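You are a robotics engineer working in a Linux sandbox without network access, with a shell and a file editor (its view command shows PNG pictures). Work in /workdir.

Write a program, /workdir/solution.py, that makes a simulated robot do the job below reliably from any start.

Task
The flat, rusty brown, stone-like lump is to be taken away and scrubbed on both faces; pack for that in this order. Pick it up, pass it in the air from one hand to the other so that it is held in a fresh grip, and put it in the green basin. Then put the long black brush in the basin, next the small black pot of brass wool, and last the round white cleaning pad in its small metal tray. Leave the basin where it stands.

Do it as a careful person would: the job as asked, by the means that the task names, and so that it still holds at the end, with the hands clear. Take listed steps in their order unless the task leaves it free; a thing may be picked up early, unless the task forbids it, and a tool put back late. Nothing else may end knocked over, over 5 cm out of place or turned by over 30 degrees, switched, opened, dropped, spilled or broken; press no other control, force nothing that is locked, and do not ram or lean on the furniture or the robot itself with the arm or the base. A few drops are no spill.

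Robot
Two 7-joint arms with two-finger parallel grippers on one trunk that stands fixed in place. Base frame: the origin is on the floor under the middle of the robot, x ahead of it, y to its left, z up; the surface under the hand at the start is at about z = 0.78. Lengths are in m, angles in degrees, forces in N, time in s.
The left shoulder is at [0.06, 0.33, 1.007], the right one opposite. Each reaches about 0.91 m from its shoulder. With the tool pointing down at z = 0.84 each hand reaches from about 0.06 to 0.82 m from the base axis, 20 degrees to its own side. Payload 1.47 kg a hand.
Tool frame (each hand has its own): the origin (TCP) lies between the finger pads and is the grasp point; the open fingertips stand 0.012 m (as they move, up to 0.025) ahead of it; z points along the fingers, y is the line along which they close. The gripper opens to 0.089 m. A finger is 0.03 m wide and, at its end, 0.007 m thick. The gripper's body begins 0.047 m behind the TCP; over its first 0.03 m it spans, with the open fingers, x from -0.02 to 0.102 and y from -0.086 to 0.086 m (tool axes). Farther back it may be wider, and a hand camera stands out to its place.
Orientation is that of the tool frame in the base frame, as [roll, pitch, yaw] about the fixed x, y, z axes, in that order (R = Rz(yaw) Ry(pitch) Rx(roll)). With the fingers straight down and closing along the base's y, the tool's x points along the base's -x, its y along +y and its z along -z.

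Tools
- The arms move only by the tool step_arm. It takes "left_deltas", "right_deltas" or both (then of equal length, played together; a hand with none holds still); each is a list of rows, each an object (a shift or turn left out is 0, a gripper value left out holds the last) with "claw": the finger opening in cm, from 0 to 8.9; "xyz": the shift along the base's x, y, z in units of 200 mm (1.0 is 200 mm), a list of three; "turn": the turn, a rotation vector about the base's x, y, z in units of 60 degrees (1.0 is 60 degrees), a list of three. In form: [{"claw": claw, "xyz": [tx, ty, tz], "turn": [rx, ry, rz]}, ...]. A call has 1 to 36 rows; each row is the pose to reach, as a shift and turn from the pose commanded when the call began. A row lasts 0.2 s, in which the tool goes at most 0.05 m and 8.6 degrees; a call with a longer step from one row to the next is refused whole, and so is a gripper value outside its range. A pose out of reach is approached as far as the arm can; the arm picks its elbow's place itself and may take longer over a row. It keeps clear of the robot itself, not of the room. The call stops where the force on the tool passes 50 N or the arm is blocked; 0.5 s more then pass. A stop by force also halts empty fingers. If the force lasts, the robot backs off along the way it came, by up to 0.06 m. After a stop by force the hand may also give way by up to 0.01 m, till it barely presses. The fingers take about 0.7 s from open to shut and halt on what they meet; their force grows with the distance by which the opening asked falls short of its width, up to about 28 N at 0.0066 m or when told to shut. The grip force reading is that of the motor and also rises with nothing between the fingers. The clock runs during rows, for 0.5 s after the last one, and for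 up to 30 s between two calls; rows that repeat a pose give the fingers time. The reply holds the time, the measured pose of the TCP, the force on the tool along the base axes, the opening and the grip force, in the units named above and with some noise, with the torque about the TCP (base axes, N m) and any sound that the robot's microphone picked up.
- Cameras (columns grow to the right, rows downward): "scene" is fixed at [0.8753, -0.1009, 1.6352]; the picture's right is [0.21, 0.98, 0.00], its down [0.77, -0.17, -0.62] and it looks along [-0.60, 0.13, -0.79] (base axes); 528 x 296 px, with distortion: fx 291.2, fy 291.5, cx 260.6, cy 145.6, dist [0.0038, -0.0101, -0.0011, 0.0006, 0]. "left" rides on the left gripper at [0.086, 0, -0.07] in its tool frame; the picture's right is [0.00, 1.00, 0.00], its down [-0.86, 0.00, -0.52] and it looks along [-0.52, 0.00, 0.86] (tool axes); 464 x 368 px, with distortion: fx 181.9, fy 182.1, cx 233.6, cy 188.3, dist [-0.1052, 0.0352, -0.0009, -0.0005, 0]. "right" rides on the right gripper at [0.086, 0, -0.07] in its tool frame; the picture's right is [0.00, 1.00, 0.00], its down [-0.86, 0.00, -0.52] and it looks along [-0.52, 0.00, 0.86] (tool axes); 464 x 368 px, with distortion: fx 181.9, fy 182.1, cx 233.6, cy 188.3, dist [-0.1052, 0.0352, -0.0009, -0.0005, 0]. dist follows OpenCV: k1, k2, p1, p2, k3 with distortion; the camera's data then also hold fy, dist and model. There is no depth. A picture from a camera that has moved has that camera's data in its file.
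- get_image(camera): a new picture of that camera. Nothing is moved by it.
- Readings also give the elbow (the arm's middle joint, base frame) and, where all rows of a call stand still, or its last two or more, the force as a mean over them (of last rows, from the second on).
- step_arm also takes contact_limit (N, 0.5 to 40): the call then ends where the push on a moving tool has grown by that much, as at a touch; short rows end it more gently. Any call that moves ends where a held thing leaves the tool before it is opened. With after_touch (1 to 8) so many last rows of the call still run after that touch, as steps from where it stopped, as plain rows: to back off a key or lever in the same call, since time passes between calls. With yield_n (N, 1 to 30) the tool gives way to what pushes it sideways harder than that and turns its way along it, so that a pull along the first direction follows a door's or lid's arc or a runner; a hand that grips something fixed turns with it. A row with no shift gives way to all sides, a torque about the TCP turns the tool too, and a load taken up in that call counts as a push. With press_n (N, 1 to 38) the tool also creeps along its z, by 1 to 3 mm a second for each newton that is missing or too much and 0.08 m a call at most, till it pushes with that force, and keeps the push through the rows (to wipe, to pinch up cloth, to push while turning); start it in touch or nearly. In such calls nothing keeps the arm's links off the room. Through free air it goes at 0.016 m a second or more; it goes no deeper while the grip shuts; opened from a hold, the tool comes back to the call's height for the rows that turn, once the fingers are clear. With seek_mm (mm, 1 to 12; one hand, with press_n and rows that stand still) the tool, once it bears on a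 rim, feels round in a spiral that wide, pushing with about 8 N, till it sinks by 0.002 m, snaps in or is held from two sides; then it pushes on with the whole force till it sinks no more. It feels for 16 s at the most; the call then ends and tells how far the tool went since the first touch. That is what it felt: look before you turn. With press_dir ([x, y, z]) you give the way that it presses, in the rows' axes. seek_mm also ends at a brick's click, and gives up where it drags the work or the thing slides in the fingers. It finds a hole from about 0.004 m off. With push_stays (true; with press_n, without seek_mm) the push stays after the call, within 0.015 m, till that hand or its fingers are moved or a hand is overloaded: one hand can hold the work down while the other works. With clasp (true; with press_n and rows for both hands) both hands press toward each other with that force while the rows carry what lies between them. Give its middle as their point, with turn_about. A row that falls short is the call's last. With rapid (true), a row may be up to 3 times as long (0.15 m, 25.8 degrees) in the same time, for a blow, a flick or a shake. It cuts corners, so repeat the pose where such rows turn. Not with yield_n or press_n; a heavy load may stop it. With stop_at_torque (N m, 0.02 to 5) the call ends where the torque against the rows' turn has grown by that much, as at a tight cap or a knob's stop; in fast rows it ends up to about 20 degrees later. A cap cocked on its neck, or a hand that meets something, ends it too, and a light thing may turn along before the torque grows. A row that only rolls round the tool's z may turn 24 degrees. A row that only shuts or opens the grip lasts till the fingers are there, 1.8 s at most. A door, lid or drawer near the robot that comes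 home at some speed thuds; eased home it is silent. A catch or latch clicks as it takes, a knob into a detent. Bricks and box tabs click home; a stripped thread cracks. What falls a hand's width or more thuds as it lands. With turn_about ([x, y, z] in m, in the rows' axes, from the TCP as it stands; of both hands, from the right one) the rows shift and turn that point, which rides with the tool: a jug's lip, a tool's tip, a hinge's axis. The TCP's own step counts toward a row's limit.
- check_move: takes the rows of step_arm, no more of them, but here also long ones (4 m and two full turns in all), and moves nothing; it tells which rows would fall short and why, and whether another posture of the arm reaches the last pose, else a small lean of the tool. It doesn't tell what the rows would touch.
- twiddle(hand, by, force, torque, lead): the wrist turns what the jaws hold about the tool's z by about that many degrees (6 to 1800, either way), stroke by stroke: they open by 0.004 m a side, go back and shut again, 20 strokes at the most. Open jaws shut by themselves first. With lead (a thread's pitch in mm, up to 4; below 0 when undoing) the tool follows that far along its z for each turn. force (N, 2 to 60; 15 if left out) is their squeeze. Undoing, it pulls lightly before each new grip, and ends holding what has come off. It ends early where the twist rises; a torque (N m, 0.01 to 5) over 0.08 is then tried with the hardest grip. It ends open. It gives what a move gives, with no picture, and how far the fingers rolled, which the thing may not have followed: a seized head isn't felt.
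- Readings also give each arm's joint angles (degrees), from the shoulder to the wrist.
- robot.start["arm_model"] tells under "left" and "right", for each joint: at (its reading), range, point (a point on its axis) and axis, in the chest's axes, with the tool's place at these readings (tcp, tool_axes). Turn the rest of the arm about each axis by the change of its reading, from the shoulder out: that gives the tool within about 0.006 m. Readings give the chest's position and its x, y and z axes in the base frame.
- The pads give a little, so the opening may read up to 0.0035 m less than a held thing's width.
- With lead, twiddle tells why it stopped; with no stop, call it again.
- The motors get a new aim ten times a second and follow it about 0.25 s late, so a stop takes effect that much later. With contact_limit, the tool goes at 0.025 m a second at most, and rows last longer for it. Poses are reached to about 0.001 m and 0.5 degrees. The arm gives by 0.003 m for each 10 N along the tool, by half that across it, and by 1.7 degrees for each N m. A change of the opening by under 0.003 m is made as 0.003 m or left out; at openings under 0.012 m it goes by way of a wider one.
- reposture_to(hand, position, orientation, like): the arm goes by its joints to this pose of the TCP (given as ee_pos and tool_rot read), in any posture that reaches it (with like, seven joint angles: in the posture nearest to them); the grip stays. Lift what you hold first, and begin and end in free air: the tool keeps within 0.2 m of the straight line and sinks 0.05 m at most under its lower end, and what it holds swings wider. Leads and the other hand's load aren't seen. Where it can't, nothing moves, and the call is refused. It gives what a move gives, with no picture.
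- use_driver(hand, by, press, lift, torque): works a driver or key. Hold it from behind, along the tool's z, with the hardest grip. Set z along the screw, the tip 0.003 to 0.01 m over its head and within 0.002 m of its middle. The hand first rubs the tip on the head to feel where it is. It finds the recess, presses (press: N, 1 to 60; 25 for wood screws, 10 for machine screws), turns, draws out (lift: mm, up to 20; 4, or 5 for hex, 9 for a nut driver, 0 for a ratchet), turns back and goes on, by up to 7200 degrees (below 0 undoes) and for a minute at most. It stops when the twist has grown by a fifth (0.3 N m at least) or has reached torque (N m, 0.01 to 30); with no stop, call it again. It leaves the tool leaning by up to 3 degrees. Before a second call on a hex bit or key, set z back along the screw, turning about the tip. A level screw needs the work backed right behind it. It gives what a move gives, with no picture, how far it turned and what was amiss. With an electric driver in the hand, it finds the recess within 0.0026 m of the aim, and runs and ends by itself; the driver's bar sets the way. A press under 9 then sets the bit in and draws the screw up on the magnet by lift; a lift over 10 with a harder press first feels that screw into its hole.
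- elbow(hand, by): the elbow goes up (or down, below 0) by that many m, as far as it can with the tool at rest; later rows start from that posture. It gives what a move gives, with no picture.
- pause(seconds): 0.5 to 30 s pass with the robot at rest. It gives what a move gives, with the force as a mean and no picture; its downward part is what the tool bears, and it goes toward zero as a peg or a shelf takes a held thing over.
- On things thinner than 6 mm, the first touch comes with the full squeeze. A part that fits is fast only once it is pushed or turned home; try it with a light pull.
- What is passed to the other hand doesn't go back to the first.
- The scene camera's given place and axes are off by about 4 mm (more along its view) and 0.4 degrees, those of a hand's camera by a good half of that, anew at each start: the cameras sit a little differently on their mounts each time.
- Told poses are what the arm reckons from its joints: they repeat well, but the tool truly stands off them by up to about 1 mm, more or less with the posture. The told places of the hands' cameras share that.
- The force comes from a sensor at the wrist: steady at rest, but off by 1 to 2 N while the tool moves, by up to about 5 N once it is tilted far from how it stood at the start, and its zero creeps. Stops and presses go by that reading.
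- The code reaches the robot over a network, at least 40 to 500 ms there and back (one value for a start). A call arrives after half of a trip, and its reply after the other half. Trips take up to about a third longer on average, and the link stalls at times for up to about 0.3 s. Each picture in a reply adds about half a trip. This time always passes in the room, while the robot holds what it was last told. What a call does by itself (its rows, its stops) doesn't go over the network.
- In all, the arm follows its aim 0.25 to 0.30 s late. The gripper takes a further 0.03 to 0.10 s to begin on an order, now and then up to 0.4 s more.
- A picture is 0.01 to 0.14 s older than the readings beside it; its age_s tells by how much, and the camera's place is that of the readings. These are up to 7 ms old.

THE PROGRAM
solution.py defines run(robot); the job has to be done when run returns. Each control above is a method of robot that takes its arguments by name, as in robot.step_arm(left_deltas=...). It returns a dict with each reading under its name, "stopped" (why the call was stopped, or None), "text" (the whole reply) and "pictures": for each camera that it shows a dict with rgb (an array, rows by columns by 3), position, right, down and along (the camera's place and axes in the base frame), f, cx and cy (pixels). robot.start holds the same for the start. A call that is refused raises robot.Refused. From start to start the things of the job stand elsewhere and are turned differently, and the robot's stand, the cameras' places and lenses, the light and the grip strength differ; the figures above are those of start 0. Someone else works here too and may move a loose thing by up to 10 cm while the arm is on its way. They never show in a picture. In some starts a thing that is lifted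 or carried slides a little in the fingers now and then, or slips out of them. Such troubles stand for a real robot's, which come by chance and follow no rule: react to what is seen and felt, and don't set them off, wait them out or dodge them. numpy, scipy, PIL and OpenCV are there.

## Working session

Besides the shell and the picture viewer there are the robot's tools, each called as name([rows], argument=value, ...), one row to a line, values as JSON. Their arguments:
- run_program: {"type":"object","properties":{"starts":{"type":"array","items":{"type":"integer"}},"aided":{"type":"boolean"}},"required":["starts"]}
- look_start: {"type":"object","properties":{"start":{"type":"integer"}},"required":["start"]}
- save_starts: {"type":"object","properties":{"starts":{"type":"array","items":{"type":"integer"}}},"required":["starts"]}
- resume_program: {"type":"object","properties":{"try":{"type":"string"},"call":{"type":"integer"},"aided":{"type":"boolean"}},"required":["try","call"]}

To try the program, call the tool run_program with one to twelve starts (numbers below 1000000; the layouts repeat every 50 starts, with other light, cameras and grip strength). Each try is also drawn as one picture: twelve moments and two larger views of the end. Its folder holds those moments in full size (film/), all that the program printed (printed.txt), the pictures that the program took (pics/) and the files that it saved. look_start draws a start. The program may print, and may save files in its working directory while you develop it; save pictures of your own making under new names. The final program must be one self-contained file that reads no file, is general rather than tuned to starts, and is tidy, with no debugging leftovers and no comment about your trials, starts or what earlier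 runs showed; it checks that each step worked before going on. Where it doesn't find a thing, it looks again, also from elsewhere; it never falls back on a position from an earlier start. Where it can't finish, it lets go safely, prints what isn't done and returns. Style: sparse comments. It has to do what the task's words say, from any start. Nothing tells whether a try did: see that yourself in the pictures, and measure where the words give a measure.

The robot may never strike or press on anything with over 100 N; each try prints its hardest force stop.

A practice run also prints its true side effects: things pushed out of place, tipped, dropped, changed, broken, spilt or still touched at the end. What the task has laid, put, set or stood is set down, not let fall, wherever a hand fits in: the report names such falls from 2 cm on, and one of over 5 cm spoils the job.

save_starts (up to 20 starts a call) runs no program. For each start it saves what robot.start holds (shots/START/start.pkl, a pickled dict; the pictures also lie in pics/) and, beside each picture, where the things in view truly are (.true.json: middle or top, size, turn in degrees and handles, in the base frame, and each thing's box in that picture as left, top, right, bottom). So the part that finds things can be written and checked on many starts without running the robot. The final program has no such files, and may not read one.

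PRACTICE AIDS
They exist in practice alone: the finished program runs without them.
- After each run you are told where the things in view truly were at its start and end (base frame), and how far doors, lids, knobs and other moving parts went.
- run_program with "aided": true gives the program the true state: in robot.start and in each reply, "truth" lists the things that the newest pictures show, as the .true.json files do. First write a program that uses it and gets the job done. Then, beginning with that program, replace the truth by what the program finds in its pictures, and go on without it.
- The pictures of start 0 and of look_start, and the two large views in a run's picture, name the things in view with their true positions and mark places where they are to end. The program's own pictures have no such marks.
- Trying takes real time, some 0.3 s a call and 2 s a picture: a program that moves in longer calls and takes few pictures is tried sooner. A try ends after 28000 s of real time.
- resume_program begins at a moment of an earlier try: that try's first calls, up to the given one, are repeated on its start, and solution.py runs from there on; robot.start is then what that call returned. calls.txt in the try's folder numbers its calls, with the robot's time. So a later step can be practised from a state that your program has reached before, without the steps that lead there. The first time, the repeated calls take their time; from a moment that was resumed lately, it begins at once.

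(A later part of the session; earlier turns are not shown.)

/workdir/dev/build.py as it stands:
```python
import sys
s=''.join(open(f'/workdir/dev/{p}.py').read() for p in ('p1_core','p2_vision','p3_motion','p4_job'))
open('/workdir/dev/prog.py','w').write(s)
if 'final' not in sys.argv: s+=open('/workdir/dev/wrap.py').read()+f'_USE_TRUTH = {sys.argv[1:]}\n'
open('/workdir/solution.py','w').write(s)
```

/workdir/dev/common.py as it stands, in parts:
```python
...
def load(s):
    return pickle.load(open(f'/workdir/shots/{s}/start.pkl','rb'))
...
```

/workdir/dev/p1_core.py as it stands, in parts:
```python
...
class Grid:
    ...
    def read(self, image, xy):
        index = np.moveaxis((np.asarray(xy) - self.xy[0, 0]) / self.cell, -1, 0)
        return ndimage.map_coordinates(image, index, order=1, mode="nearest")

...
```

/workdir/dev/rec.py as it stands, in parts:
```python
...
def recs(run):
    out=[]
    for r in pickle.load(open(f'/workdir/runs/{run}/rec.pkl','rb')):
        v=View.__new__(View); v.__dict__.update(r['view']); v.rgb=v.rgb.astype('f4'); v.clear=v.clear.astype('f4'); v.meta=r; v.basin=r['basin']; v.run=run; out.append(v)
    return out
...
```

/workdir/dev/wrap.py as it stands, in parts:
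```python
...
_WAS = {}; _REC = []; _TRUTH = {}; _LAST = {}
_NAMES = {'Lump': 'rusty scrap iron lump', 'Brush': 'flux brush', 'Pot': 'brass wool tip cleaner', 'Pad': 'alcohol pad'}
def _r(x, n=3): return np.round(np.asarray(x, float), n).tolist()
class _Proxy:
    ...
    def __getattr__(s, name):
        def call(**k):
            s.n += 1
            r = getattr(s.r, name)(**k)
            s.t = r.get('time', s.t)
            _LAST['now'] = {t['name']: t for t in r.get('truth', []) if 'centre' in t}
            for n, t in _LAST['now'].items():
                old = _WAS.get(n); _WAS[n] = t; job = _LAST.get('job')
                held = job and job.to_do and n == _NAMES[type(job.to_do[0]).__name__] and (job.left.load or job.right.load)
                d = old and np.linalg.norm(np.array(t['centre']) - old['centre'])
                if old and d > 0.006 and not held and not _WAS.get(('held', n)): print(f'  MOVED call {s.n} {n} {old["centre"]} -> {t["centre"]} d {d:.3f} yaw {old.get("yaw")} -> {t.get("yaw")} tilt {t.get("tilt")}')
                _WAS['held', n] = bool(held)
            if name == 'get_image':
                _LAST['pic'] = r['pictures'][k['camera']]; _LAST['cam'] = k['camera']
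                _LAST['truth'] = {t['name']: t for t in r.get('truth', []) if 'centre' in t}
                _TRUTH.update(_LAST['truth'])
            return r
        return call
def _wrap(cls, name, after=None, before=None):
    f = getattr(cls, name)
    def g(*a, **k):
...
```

View /workdir/runs/018_start0/film.png

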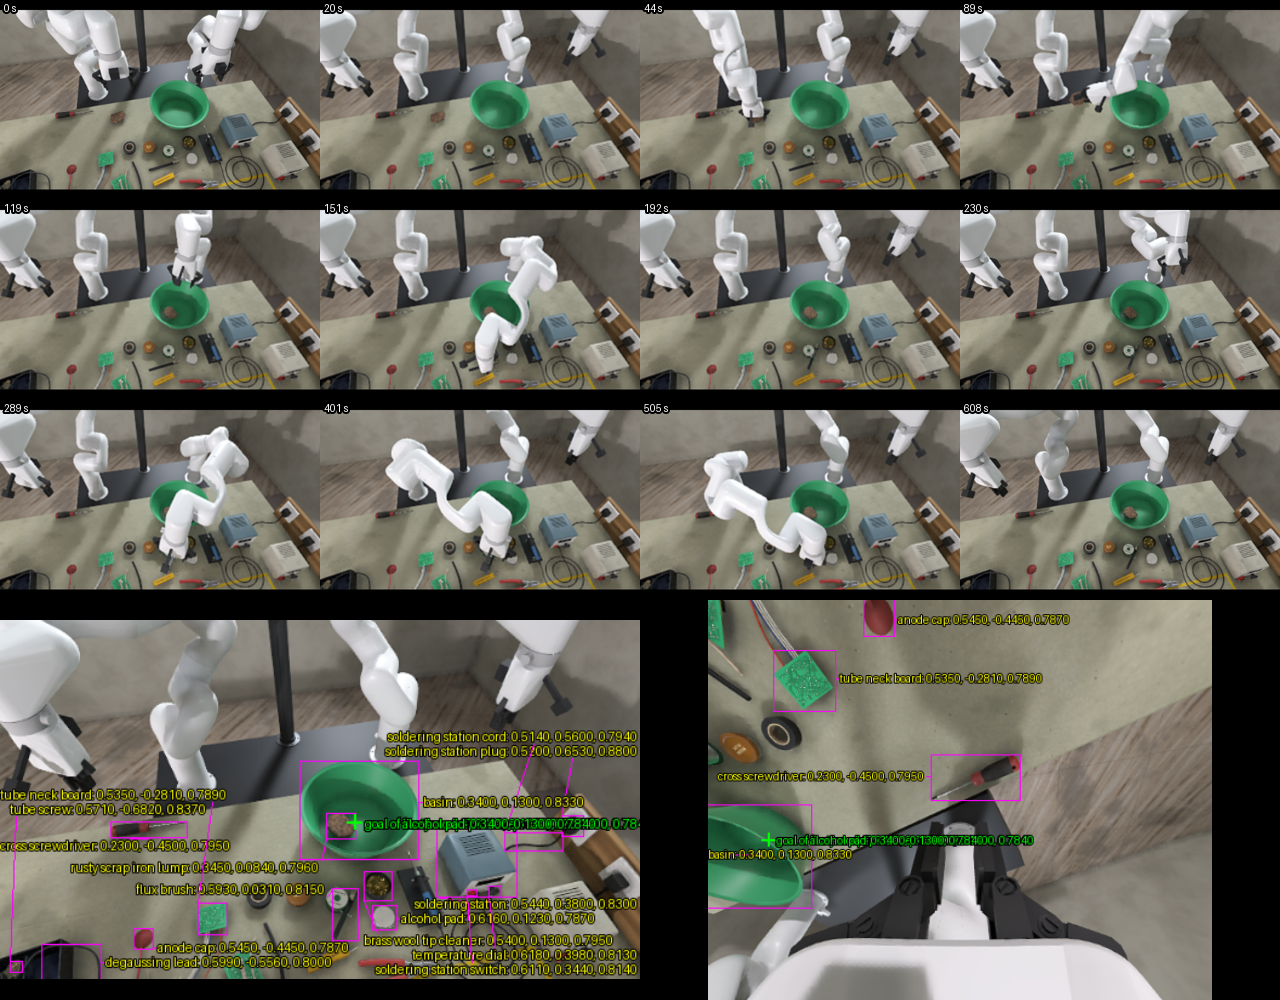

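```bash
cd /workdir; L=runs/018_start0/log.txt; tail -n 75 $L | sed -E 's/ q \[[^]]*\]//' | cut -c1-200; sed -n 55,61p runs/018_start0/calls.txt | cut -c1-300
```

```text
  [159 447s] l [0.582, 0.046, 0.935] [0.0, -0.0, -36.0]  err [-0.4, 0.8, 0.7] 0.2 w 0.0276 F [0.1, 0.2, 0.2]  
  [160 452s] l [0.582, 0.046, 0.846] [0.0, -0.0, -36.0] T err [0.3, -0.2, 0.1] 0.3 w 0.0276 F [0.4, 0.0, 0.4] IN [15.0, 3.0, 34.0] tilt 20 yaw -179 
  pic 46 left close_on call 161
  find black brush pic 46 score 0.85 [0.589, 0.038] ang 146 flip False ERR [-2.6, 3.4] yaw 1.4 tilt 20
  [162 456s] l [0.579, 0.045, 0.836] [0.0, -0.0, -34.0]  err [-0.0, -0.3, -0.5] 0.2 w 0.0276 F [0.6, 0.0, 0.2] IN [16.0, 1.0, 23.0] tilt 20 yaw 179 
  [163 457s] l [0.579, 0.045, 0.806] [0.0, -0.0, -34.0] T err [0.5, -0.4, 26.9] 0.1 w 0.0276 F [0.0, 0.2, 1.0] IN [15.0, 1.0, 21.0] tilt 20 yaw 179 stopped in row 3 (left hand): the force on the tool 
  grip ('right', [0.591, 0.039, 0.806], [0.0, -0.0, -36.0], 'cost 1.74')
  [164 460s] l [0.58, 0.045, 0.935] [0.0, -0.0, -34.0]  err [-0.6, 0.2, -0.1] 0.1 w 0.0276 F [0.2, 0.1, 0.2]  
  [165 465s] l [0.32, 0.47, 1.1] [0.0, 0.0, 28.0]  err [0.3, 0.0, 0.0] 0.3 w 0.0276 F [0.3, 0.0, 0.4]  
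  [166 470s] r [0.591, 0.039, 0.935] [0.0, -0.0, -36.0]  err [-0.0, 0.4, -0.4] 0.2 w 0.0276 F [0.3, -0.1, -0.7]  
  pic 47 right look_closely call 167
  find black brush pic 47 score 1.00 [0.589, 0.038] ang 145 flip False ERR [-3.4, 3.4] yaw -0.3 tilt 20
  grip ('right', [0.628, 0.011, 0.806], [0.0, -0.0, -35.0], 'cost 1.61')
CLOSE_ON black brush
  [168 473s] r [0.628, 0.011, 0.935] [0.0, -0.0, -35.0]  err [0.1, -0.1, 0.3] 0.3 w 0.0276 F [0.0, -0.1, -0.8]  
  [169 479s] r [0.628, 0.011, 0.846] [0.0, -0.0, -35.0] T err [0.2, -0.4, 0.1] 0.2 w 0.0276 F [0.1, 0.1, -0.7] IN [-44.0, 0.0, 34.0] tilt 20 yaw -180 
  pic 48 right close_on call 170
  find black brush pic 48 none [0.592, 0.035, 0.812]
  grip ('right', [0.589, 0.038, 0.806], [0.0, -0.0, -35.0], 'cost 1.76')
  [171 482s] r [0.628, 0.01, 0.935] [-0.0, -0.0, -35.0]  err [0.0, 0.5, 0.5] 0.2 w 0.0276 F [0.0, -0.1, -0.7]  
  [172 485s] r [0.589, 0.038, 0.935] [0.0, -0.0, -35.0]  err [-0.1, -0.1, -0.4] 0.2 w 0.0276 F [0.2, -0.2, -0.8]  
  pic 49 right look_closely call 173
  find black brush pic 49 score 0.99 [0.589, 0.039] ang 144 flip False ERR [-2.7, 3.7] yaw -0.5 tilt 20
  grip ('right', [0.628, 0.011, 0.806], [-0.0, 0.0, 144.0], 'cost 1.70')
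CLOSE_ON black brush
  [175 496s] r [0.628, 0.011, 0.935] [-0.0, 0.0, 144.0]  err [-0.3, 0.1, -0.2] 0.3 w 0.0276 F [-0.1, -0.1, -0.8]  
  [176 501s] r [0.628, 0.011, 0.846] [-0.0, 0.0, 144.0] T err [0.6, -0.3, 0.2] 0.2 w 0.0276 F [0.1, -0.3, -0.8] IN [44.0, -1.0, 34.0] tilt 20 yaw 0 
  pic 50 right close_on call 177
  find black brush pic 50 score 0.41 [0.634, 0.006] ang 144 flip False ERR [41.6, -28.9] yaw -0.9 tilt 20
  [178 505s] r [0.624, 0.013, 0.836] [-0.0, 0.0, 144.0]  err [-0.5, 0.3, 0.1] 0.1 w 0.0276 F [-0.1, 0.0, -0.7] IN [38.0, -1.0, 24.0] tilt 20 yaw 1 
  [179 508s] r [0.624, 0.013, 0.806] [-0.0, 0.0, 144.0] T err [0.3, -0.3, -0.1] 0.1 w 0.0276 F [0.1, -0.1, -0.6] IN [39.0, -1.0, -6.0] tilt 20 yaw 1 
  squeeze right 0.0124 27.4 [-0.1, -0.3, -0.8] True
  [182 514s] r [0.624, 0.013, 0.935] [-0.0, 0.0, 144.0]  err [0.0, 0.4, -0.2] 0.1 w 0.012 F [0.1, -0.2, -0.9] IN [40.0, 0.0, -6.0] tilt 19 yaw -0 
PUT_IN_BASIN black brush
  place [0.294, 0.145, 0.81] [-0.0, -0.0, 79.0] rel [-0.048, 0.004] room 0.009
  [183 520s] r [0.336, 0.11, 1.02] [0.0, 0.0, 79.0]  err [-0.3, 0.0, 0.2] 0.1 w 0.012 F [0.2, -0.2, -1.0] IN [40.0, 0.0, -6.0] tilt 19 yaw -1 
  pic 51 right study_basin call 184
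  basin [0.34, 0.13] [-0.0, 0.0] taken cm2 63.24
  place [0.294, 0.145, 0.81] [-0.0, -0.0, 79.0] rel [-0.048, 0.004] room 0.009
  [185 524s] r [0.294, 0.145, 0.935] [-0.0, -0.0, 79.0]  err [0.3, -0.4, 0.0] 0.1 w 0.012 F [0.1, -0.2, -1.0] IN [41.0, 0.0, -6.0] tilt 19 yaw -1 
  [186 530s] r [0.294, 0.145, 0.855] [-0.0, -0.0, 79.0] T err [0.3, -1.0, 5.6] 0.4 w 0.012 F [0.3, -1.8, -0.4] IN [40.0, 0.0, -7.0] tilt 19 yaw -1 stopped in row 20 (right hand): the force on the tool
  [187 532s] r [0.294, 0.144, 0.935] [0.0, -0.0, 79.0]  err [-0.2, 1.2, 0.5] 0.1 w 0.012 F [-0.1, 0.0, -0.9] IN [40.0, 1.0, -7.0] tilt 19 yaw -1 
  place [0.294, 0.145, 0.81] [-0.0, -0.0, 79.0] rel [-0.048, 0.004] room 0.009
  [188 536s] r [0.336, 0.11, 1.02] [0.0, 0.0, 79.0]  err [0.1, 0.4, -0.7] 0.0 w 0.012 F [-0.1, -0.1, -0.9] IN [41.0, -0.0, -7.0] tilt 19 yaw -1 
  pic 52 right study_basin call 189
  basin [0.34, 0.13] [-0.0, 0.0] taken cm2 63.6
  place [0.294, 0.145, 0.81] [-0.0, -0.0, 79.0] rel [-0.048, 0.004] room 0.009
  [190 541s] r [0.294, 0.145, 0.935] [-0.0, -0.0, 79.0]  err [-1.2, -0.5, -0.1] 0.1 w 0.012 F [0.0, -0.2, -0.8] IN [41.0, -0.0, -6.0] tilt 19 yaw -1 
  [191 546s] r [0.294, 0.145, 0.855] [-0.0, -0.0, 79.0] T err [1.1, -0.3, 8.0] 0.1 w 0.012 F [-0.1, -0.3, -1.0] IN [41.0, 1.0, -6.0] tilt 19 yaw -1 stopped in row 19 (right hand): the force on the too
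  [192 548s] r [0.295, 0.145, 0.935] [-0.0, 0.0, 79.0]  err [-0.5, 0.8, 0.1] 0.5 w 0.012 F [-0.2, -0.4, -0.9] IN [41.0, 0.0, -6.0] tilt 19 yaw -1 
  place [0.294, 0.145, 0.81] [-0.0, -0.0, 79.0] rel [-0.048, 0.004] room 0.009
  [193 552s] r [0.336, 0.11, 1.02] [0.0, 0.0, 79.0]  err [0.6, -0.7, 0.0] 0.2 w 0.012 F [-0.2, -0.2, -1.1] IN [40.0, 0.0, -7.0] tilt 19 yaw -1 
  pic 53 right study_basin call 194
  basin [0.338, 0.13] [-2.0, 0.0] taken cm2 65.0
  place [0.292, 0.145, 0.81] [-0.0, -0.0, 79.0] rel [-0.048, 0.004] room 0.009
  [195 557s] r [0.292, 0.145, 0.935] [-0.0, -0.0, 79.0]  err [-0.1, 0.2, -0.1] 0.2 w 0.012 F [-0.3, -0.1, -1.1] IN [40.0, 0.0, -6.0] tilt 19 yaw -1 
  [196 562s] r [0.292, 0.145, 0.855] [-0.0, -0.0, 79.0] T err [0.2, -0.7, 6.7] 0.3 w 0.012 F [0.3, -1.9, -0.7] IN [40.0, 1.0, -7.0] tilt 18 yaw -1 stopped in row 19 (right hand): the force on the tool
  [197 564s] r [0.292, 0.145, 0.935] [0.0, 0.0, 79.0]  err [0.0, 0.4, 0.3] 0.1 w 0.012 F [-0.2, -0.2, -1.2] IN [41.0, 1.0, -7.0] tilt 19 yaw -1 
  place [0.292, 0.145, 0.81] [-0.0, -0.0, 79.0] rel [-0.048, 0.004] room 0.009
  [198 568s] r [0.334, 0.11, 1.02] [0.0, 0.0, 79.0]  err [-0.4, 0.1, 0.3] 0.3 w 0.0112 F [-0.5, -0.1, -1.1] IN [40.0, 1.0, -3.0] tilt 24 yaw -0 
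  pic 54 right study_basin call 199
  basin [0.34, 0.132] [-0.0, 2.0] taken cm2 63.440000000000005
  place [0.294, 0.147, 0.81] [-0.0, -0.0, 79.0] rel [-0.048, 0.004] room 0.009
  [200 573s] r [0.294, 0.147, 0.935] [-0.0, -0.0, 79.0]  err [0.2, -0.1, -0.5] 0.3 w 0.0112 F [-0.3, -0.2, -1.0] IN [40.0, -0.0, -3.0] tilt 24 yaw -1 
  [201 577s] r [0.294, 0.147, 0.855] [-0.0, -0.0, 79.0] T err [0.8, -0.4, 12.7] 0.4 w 0.0112 F [-0.1, -1.6, 0.1] IN [40.0, -0.0, -2.0] tilt 24 yaw -0 stopped in row 17 (right hand): the force on the t
  [202 580s] r [0.295, 0.147, 0.935] [0.0, 0.0, 78.0]  err [-1.2, 0.9, 0.5] 0.5 w 0.0112 F [-0.4, 0.0, -1.2] IN [40.0, 0.0, -3.0] tilt 24 yaw 0 
Stopped: the black brush could not be set down in the basin. Not in the basin: black brush, pot of brass wool, cleaning pad.
GIVE_UP black brush
PUT_BACK black brush
  [204 586s] r [0.624, 0.013, 0.935] [0.0, -0.0, 144.0]  err [0.4, 0.3, -0.1] 0.2 w 0.0112 F [-0.4, 0.0, -1.0] IN [39.0, -0.0, 1.0] tilt 29 yaw -0 
  [205 591s] r [0.624, 0.013, 0.851] [0.0, -0.0, 144.0] T err [-0.4, -0.2, 0.1] 0.2 w 0.0112 F [-0.4, 0.0, -1.0] IN [38.0, 0.0, 3.0] tilt 33 yaw -0 
  [206 594s] r [0.624, 0.013, 0.794] [0.0, -0.0, 144.0] T err [-0.1, -0.5, 35.9] 0.4 w 0.0112 F [-0.4, -0.1, -0.9] IN [38.0, 0.0, 3.0] tilt 31 yaw -0 stopped in row 8 (right hand): the force on the to
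  [208 598s] r [0.624, 0.012, 0.935] [0.0, -0.0, 144.0]  err [0.0, 0.0, 0.0] 0.0 w 0.0192 F [-0.3, 0.1, -0.8]  
  [210 608s] r [0.32, -0.47, 1.1] [0.0, 0.0, -28.0]  err [-0.4, 0.0, 0.3] 0.4 w 0.0192 F [-0.2, -0.2, -1.0]  
cpu 51 s pics 55 calls 210
55 151.3 s step_arm
56 152.7 s step_arm
57 155.7 s step_arm
58 158.9 s step_arm
59 160.7 s step_arm
60 165.4 s step_arm
61 165.9 s get_image
```

```bash
cd /workdir/dev; cat rec.py common.py data.py; python - <<'E'
import pickle
r=pickle.load(open('/workdir/runs/018_start0/rec.pkl','rb'))
print(r[11]['view']['truth']['flux brush']); print(r[13]['view']['truth']['flux brush'])
for n in ('brass wool tip cleaner','alcohol pad','rusty scrap iron lump'): print(r[11]['known'][n])
E
grep -h " IN " /workdir/runs/01[78]_start*/log.txt | wc -l
```

```text
from common import *; import prog; from prog import *
def recs(run):
    out=[]
    for r in pickle.load(open(f'/workdir/runs/{run}/rec.pkl','rb')):
        v=View.__new__(View); v.__dict__.update(r['view']); v.rgb=v.rgb.astype('f4'); v.clear=v.clear.astype('f4'); v.meta=r; v.basin=r['basin']; v.run=run; out.append(v)
    return out
def show(run,ids,cols=3,path='/workdir/view/a.png'):
    V=recs(run); sheet([V[i].rgb.astype('u1') for i in ids],cols,path,[f"{i} {V[i].meta['cam']} {V[i].meta['by']}" for i in ids])
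if __name__=='__main__':
    import sys; show(sys.argv[1],[int(a) for a in sys.argv[2:]])
import pickle, json, numpy as np, cv2, glob, os
def load(s):
    return pickle.load(open(f'/workdir/shots/{s}/start.pkl','rb'))
def truth(s):
    T={}
    for c in ('scene','left','right'):
        for t in json.load(open(f'/workdir/shots/{s}/pics/000_{c}.true.json'))['things']:
            if 'centre' in t: T.setdefault(t['name'],t)
    return T
def sheet(imgs, cols, path, labels=None):
    h=max(i.shape[0] for i in imgs); w=max(i.shape[1] for i in imgs)
    rows=(len(imgs)+cols-1)//cols
    S=np.zeros((rows*h,cols*w,3),np.uint8)
    for k,i in enumerate(imgs):
        if i.ndim==2: i=np.dstack([i]*3)
        i=np.ascontiguousarray(i).copy()
        if labels: cv2.putText(i,str(labels[k]),(3,14),cv2.FONT_HERSHEY_SIMPLEX,0.5,(255,255,0),1)
        S[k//cols*h:k//cols*h+i.shape[0],k%cols*w:k%cols*w+i.shape[1]]=i
    cv2.imwrite(path,S[:,:,::-1])
def project(cam,P):
    d=np.asarray(P,float)-np.asarray(cam['position'])
    z=d@np.asarray(cam['along']); zz=np.maximum(z,1e-4)
    x=d@np.asarray(cam['right'])/zz; y=d@np.asarray(cam['down'])/zz
    k1,k2,p1,p2,k3=cam['dist']; r2=x*x+y*y; g=1+r2*(k1+r2*(k2+r2*k3))
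    u=cam['f']*(x*g+2*p1*x*y+p2*(r2+2*x*x))+cam['cx']; v=cam['fy']*(y*g+p1*(r2+2*y*y)+2*p2*x*y)+cam['cy']
    bad=(z<0.01)|(r2>4)
    return np.where(bad,-99,u),np.where(bad,-99,v)
def rays(cam,uv):
    K=np.array([[cam['f'],0,cam['cx']],[0,cam['fy'],cam['cy']],[0,0,1.]])
    n=cv2.undistortPointsIter(np.asarray(uv,float).reshape(-1,1,2),K,np.asarray(cam['dist'],float),None,None,(3,40,1e-9)).reshape(-1,2)
    return n[:,:1]*np.asarray(cam['right'])+n[:,1:]*np.asarray(cam['down'])+np.asarray(cam['along'])
def tri(cams,uvs):
    A=np.zeros((3,3));b=np.zeros(3)
    for c,uv in zip(cams,uvs):
        d=rays(c,[uv])[0]; d/=np.linalg.norm(d); M=np.eye(3)-np.outer(d,d); A+=M; b+=M@c['position']
    return np.linalg.solve(A,b)
def ortho(cam,c,half,z,res,yaw=0):
    g=np.arange(-half,half,res)+res/2
    A,Bb=np.meshgrid(g,g,indexing='ij'); a=np.radians(yaw)
    P=np.stack([c[0]+A*np.cos(a)-Bb*np.sin(a),c[1]+A*np.sin(a)+Bb*np.cos(a),np.full_like(A,z)],-1)
    u,v=project(cam,P)
    return cv2.remap(cam['rgb'],u.astype('f4'),v.astype('f4'),cv2.INTER_CUBIC)
def pk(path):
    return list(pickle.load(open(path,'rb'))['pictures'].values())[0]
from rec import *
import glob
N={'Lump': 'rusty scrap iron lump', 'Brush': 'flux brush', 'Pot': 'brass wool tip cleaner', 'Pad': 'alcohol pad'}
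def allrecs(pat='0*'):
    for p in sorted(glob.glob(f'/workdir/runs/{pat}/rec.pkl')):
        run=p.split('/')[-2]
        if int(run[:3])<16: continue
        yield from recs(run)
def startviews(cams=('scene',)):
    for s in range(50):
        st=load(s); T=truth(s)
        for c in cams:
            v=View(st['pictures'][c],basin=np.array(T['basin']['centre'][:2])); v.truth=T; v.run=f'shot{s}'; v.id=c; v.meta=dict(by='start',cam=c,known=T,thing=None); yield v
{'name': 'flux brush', 'centre': [0.62, -0.015, 0.789], 'size': [0.15, 0.012, 0.018], 'yaw': 94.0, 'tilt': 0, 'foot_top_z': [0.78, 0.798]}
{'name': 'flux brush', 'centre': [0.592, 0.035, 0.812], 'size': [0.15, 0.012, 0.018], 'yaw': 145.0, 'tilt': 20, 'foot_top_z': [0.78, 0.844]}
{'name': 'brass wool tip cleaner', 'centre': [0.54, 0.13, 0.795], 'size': [0.068, 0.066, 0.03], 'yaw': 90.0, 'tilt': 0, 'foot_top_z': [0.78, 0.81]}
{'name': 'alcohol pad', 'centre': [0.616, 0.123, 0.787], 'size': [0.056, 0.055, 0.014], 'yaw': 86.0, 'tilt': 0, 'foot_top_z': [0.78, 0.793]}
{'name': 'rusty scrap iron lump', 'centre': [0.345, 0.083, 0.796], 'size': [0.09, 0.074, 0.024], 'yaw': -143.0, 'tilt': 0, 'foot_top_z': [0.784, 0.807]}
595
```

```bash
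cd /workdir/dev; python - <<'E'
from rec import *
import cv2, numpy as np
R=recs('/workdir/runs/018_start0') if False else None
import pickle
r=pickle.load(open('/workdir/runs/018_start0/rec.pkl','rb'))
ims=[r[i]['view']['rgb'] for i in (11,13,50,51)]
im=np.vstack([np.hstack(ims[:2]),np.hstack(ims[2:])])
cv2.imwrite('/workdir/view/a.png',cv2.resize(im[...,::-1],None,fx=1.5,fy=1.5,interpolation=cv2.INTER_CUBIC))
E
```

```text
(no output)
```

View /workdir/view/a.png

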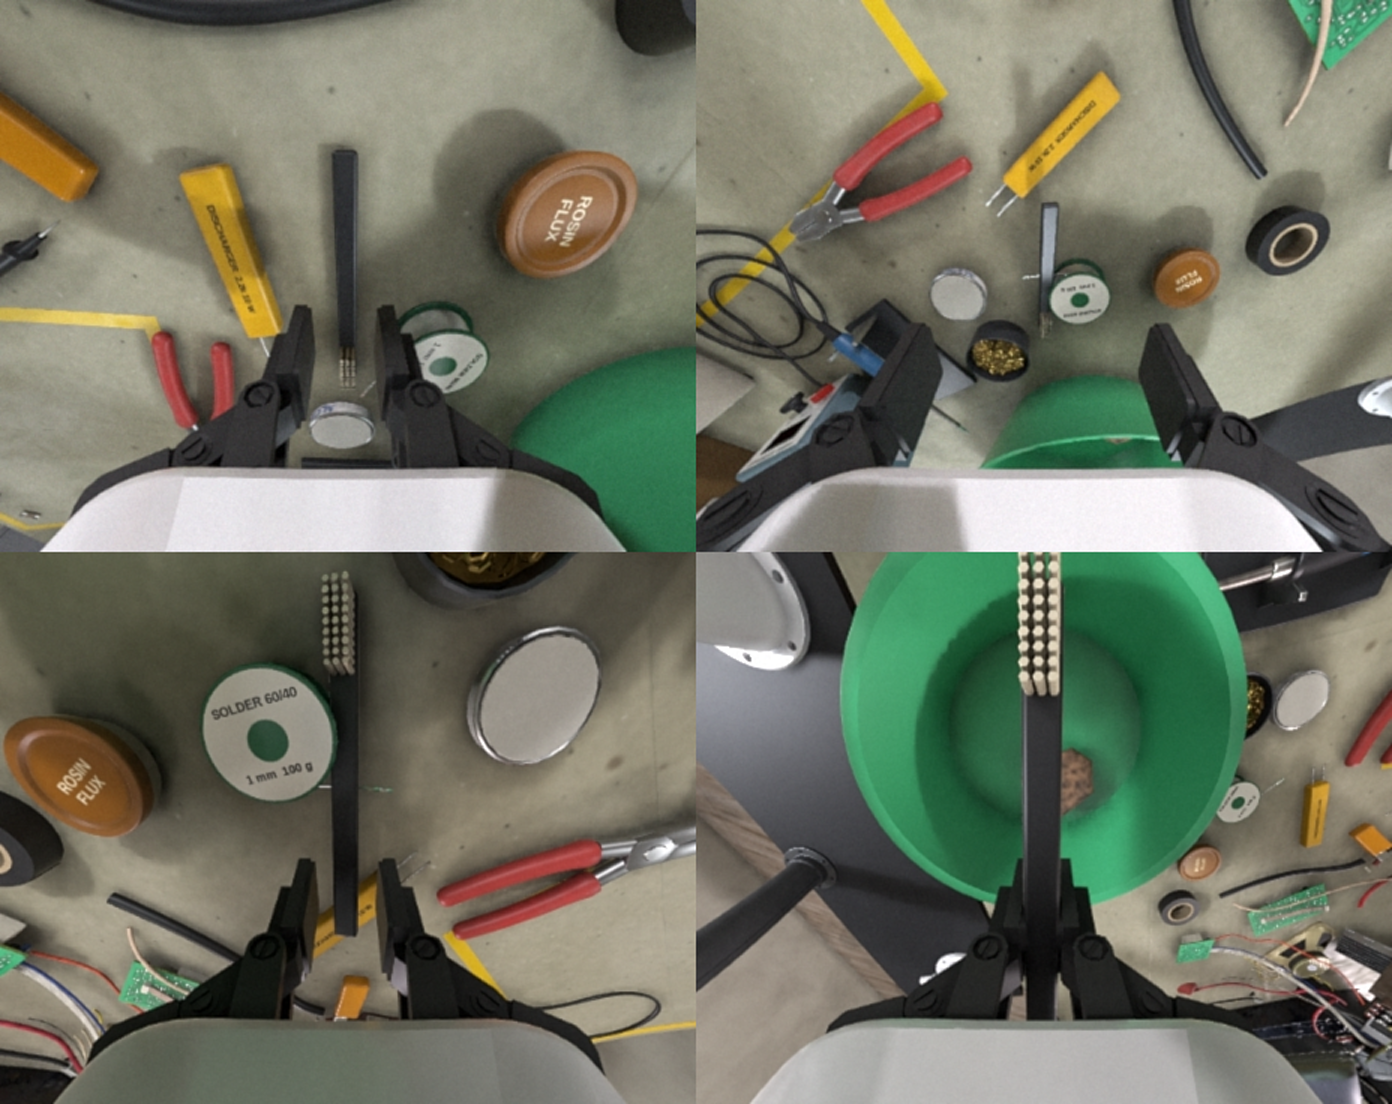

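```bash
cd /workdir/dev; python - <<'E'
s=open('wrap.py').read()
s=s.replace("""            if name == 'get_image':
                _LAST['pic']""","""            job = _LAST.get('job')
            if job and job.to_do:
                t = _LAST['now'].get(_NAMES[type(job.to_do[0]).__name__])
                for h in (job.left, job.right):
                    if not h.load: _WAS.pop(h.side, None)
                    elif t and h.side + '_ee_pos' in r:
                        ax = Rotation.from_euler('xyz', r[h.side+'_tool_rot'], degrees=True).as_matrix()
                        now = (np.array(t['centre']) - r[h.side+'_ee_pos']) @ ax * 1000
                        old = _WAS.get(h.side); _WAS[h.side] = now, t['tilt'], s.t
                        if old and np.linalg.norm(now - old[0]) > 2.2 and not k.get('contact_limit') and 'claw' not in str(k):
                            print(f'  SLID call {s.n} t {old[2]:.0f}-{s.t:.0f} {h.side} {job.to_do[0].name} {_r(old[0],0)} -> {_r(now,0)} tilt {old[1]} -> {t["tilt"]} z {t["centre"][2]} w {r[h.side+"_gripper_width"]} {(r.get("stopped") or "")[:90]}')
            if name == 'get_image':
                _LAST['pic']""")
open('wrap.py','w').write(s)
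E
python build.py; cat > ev.sh <<'E'
#!/bin/bash
for d in /workdir/runs/$1_start*; do echo "== $(basename $d) $(tail -1 $d/log.txt)"; grep -E "MOVED|SLID|slipped|Stopped|Error|^(BRING|SLIDE|PUT_BACK|GIVE)" $d/log.txt | cut -c1-210; done
E
chmod +x ev.sh
```

```text
(no output)
```

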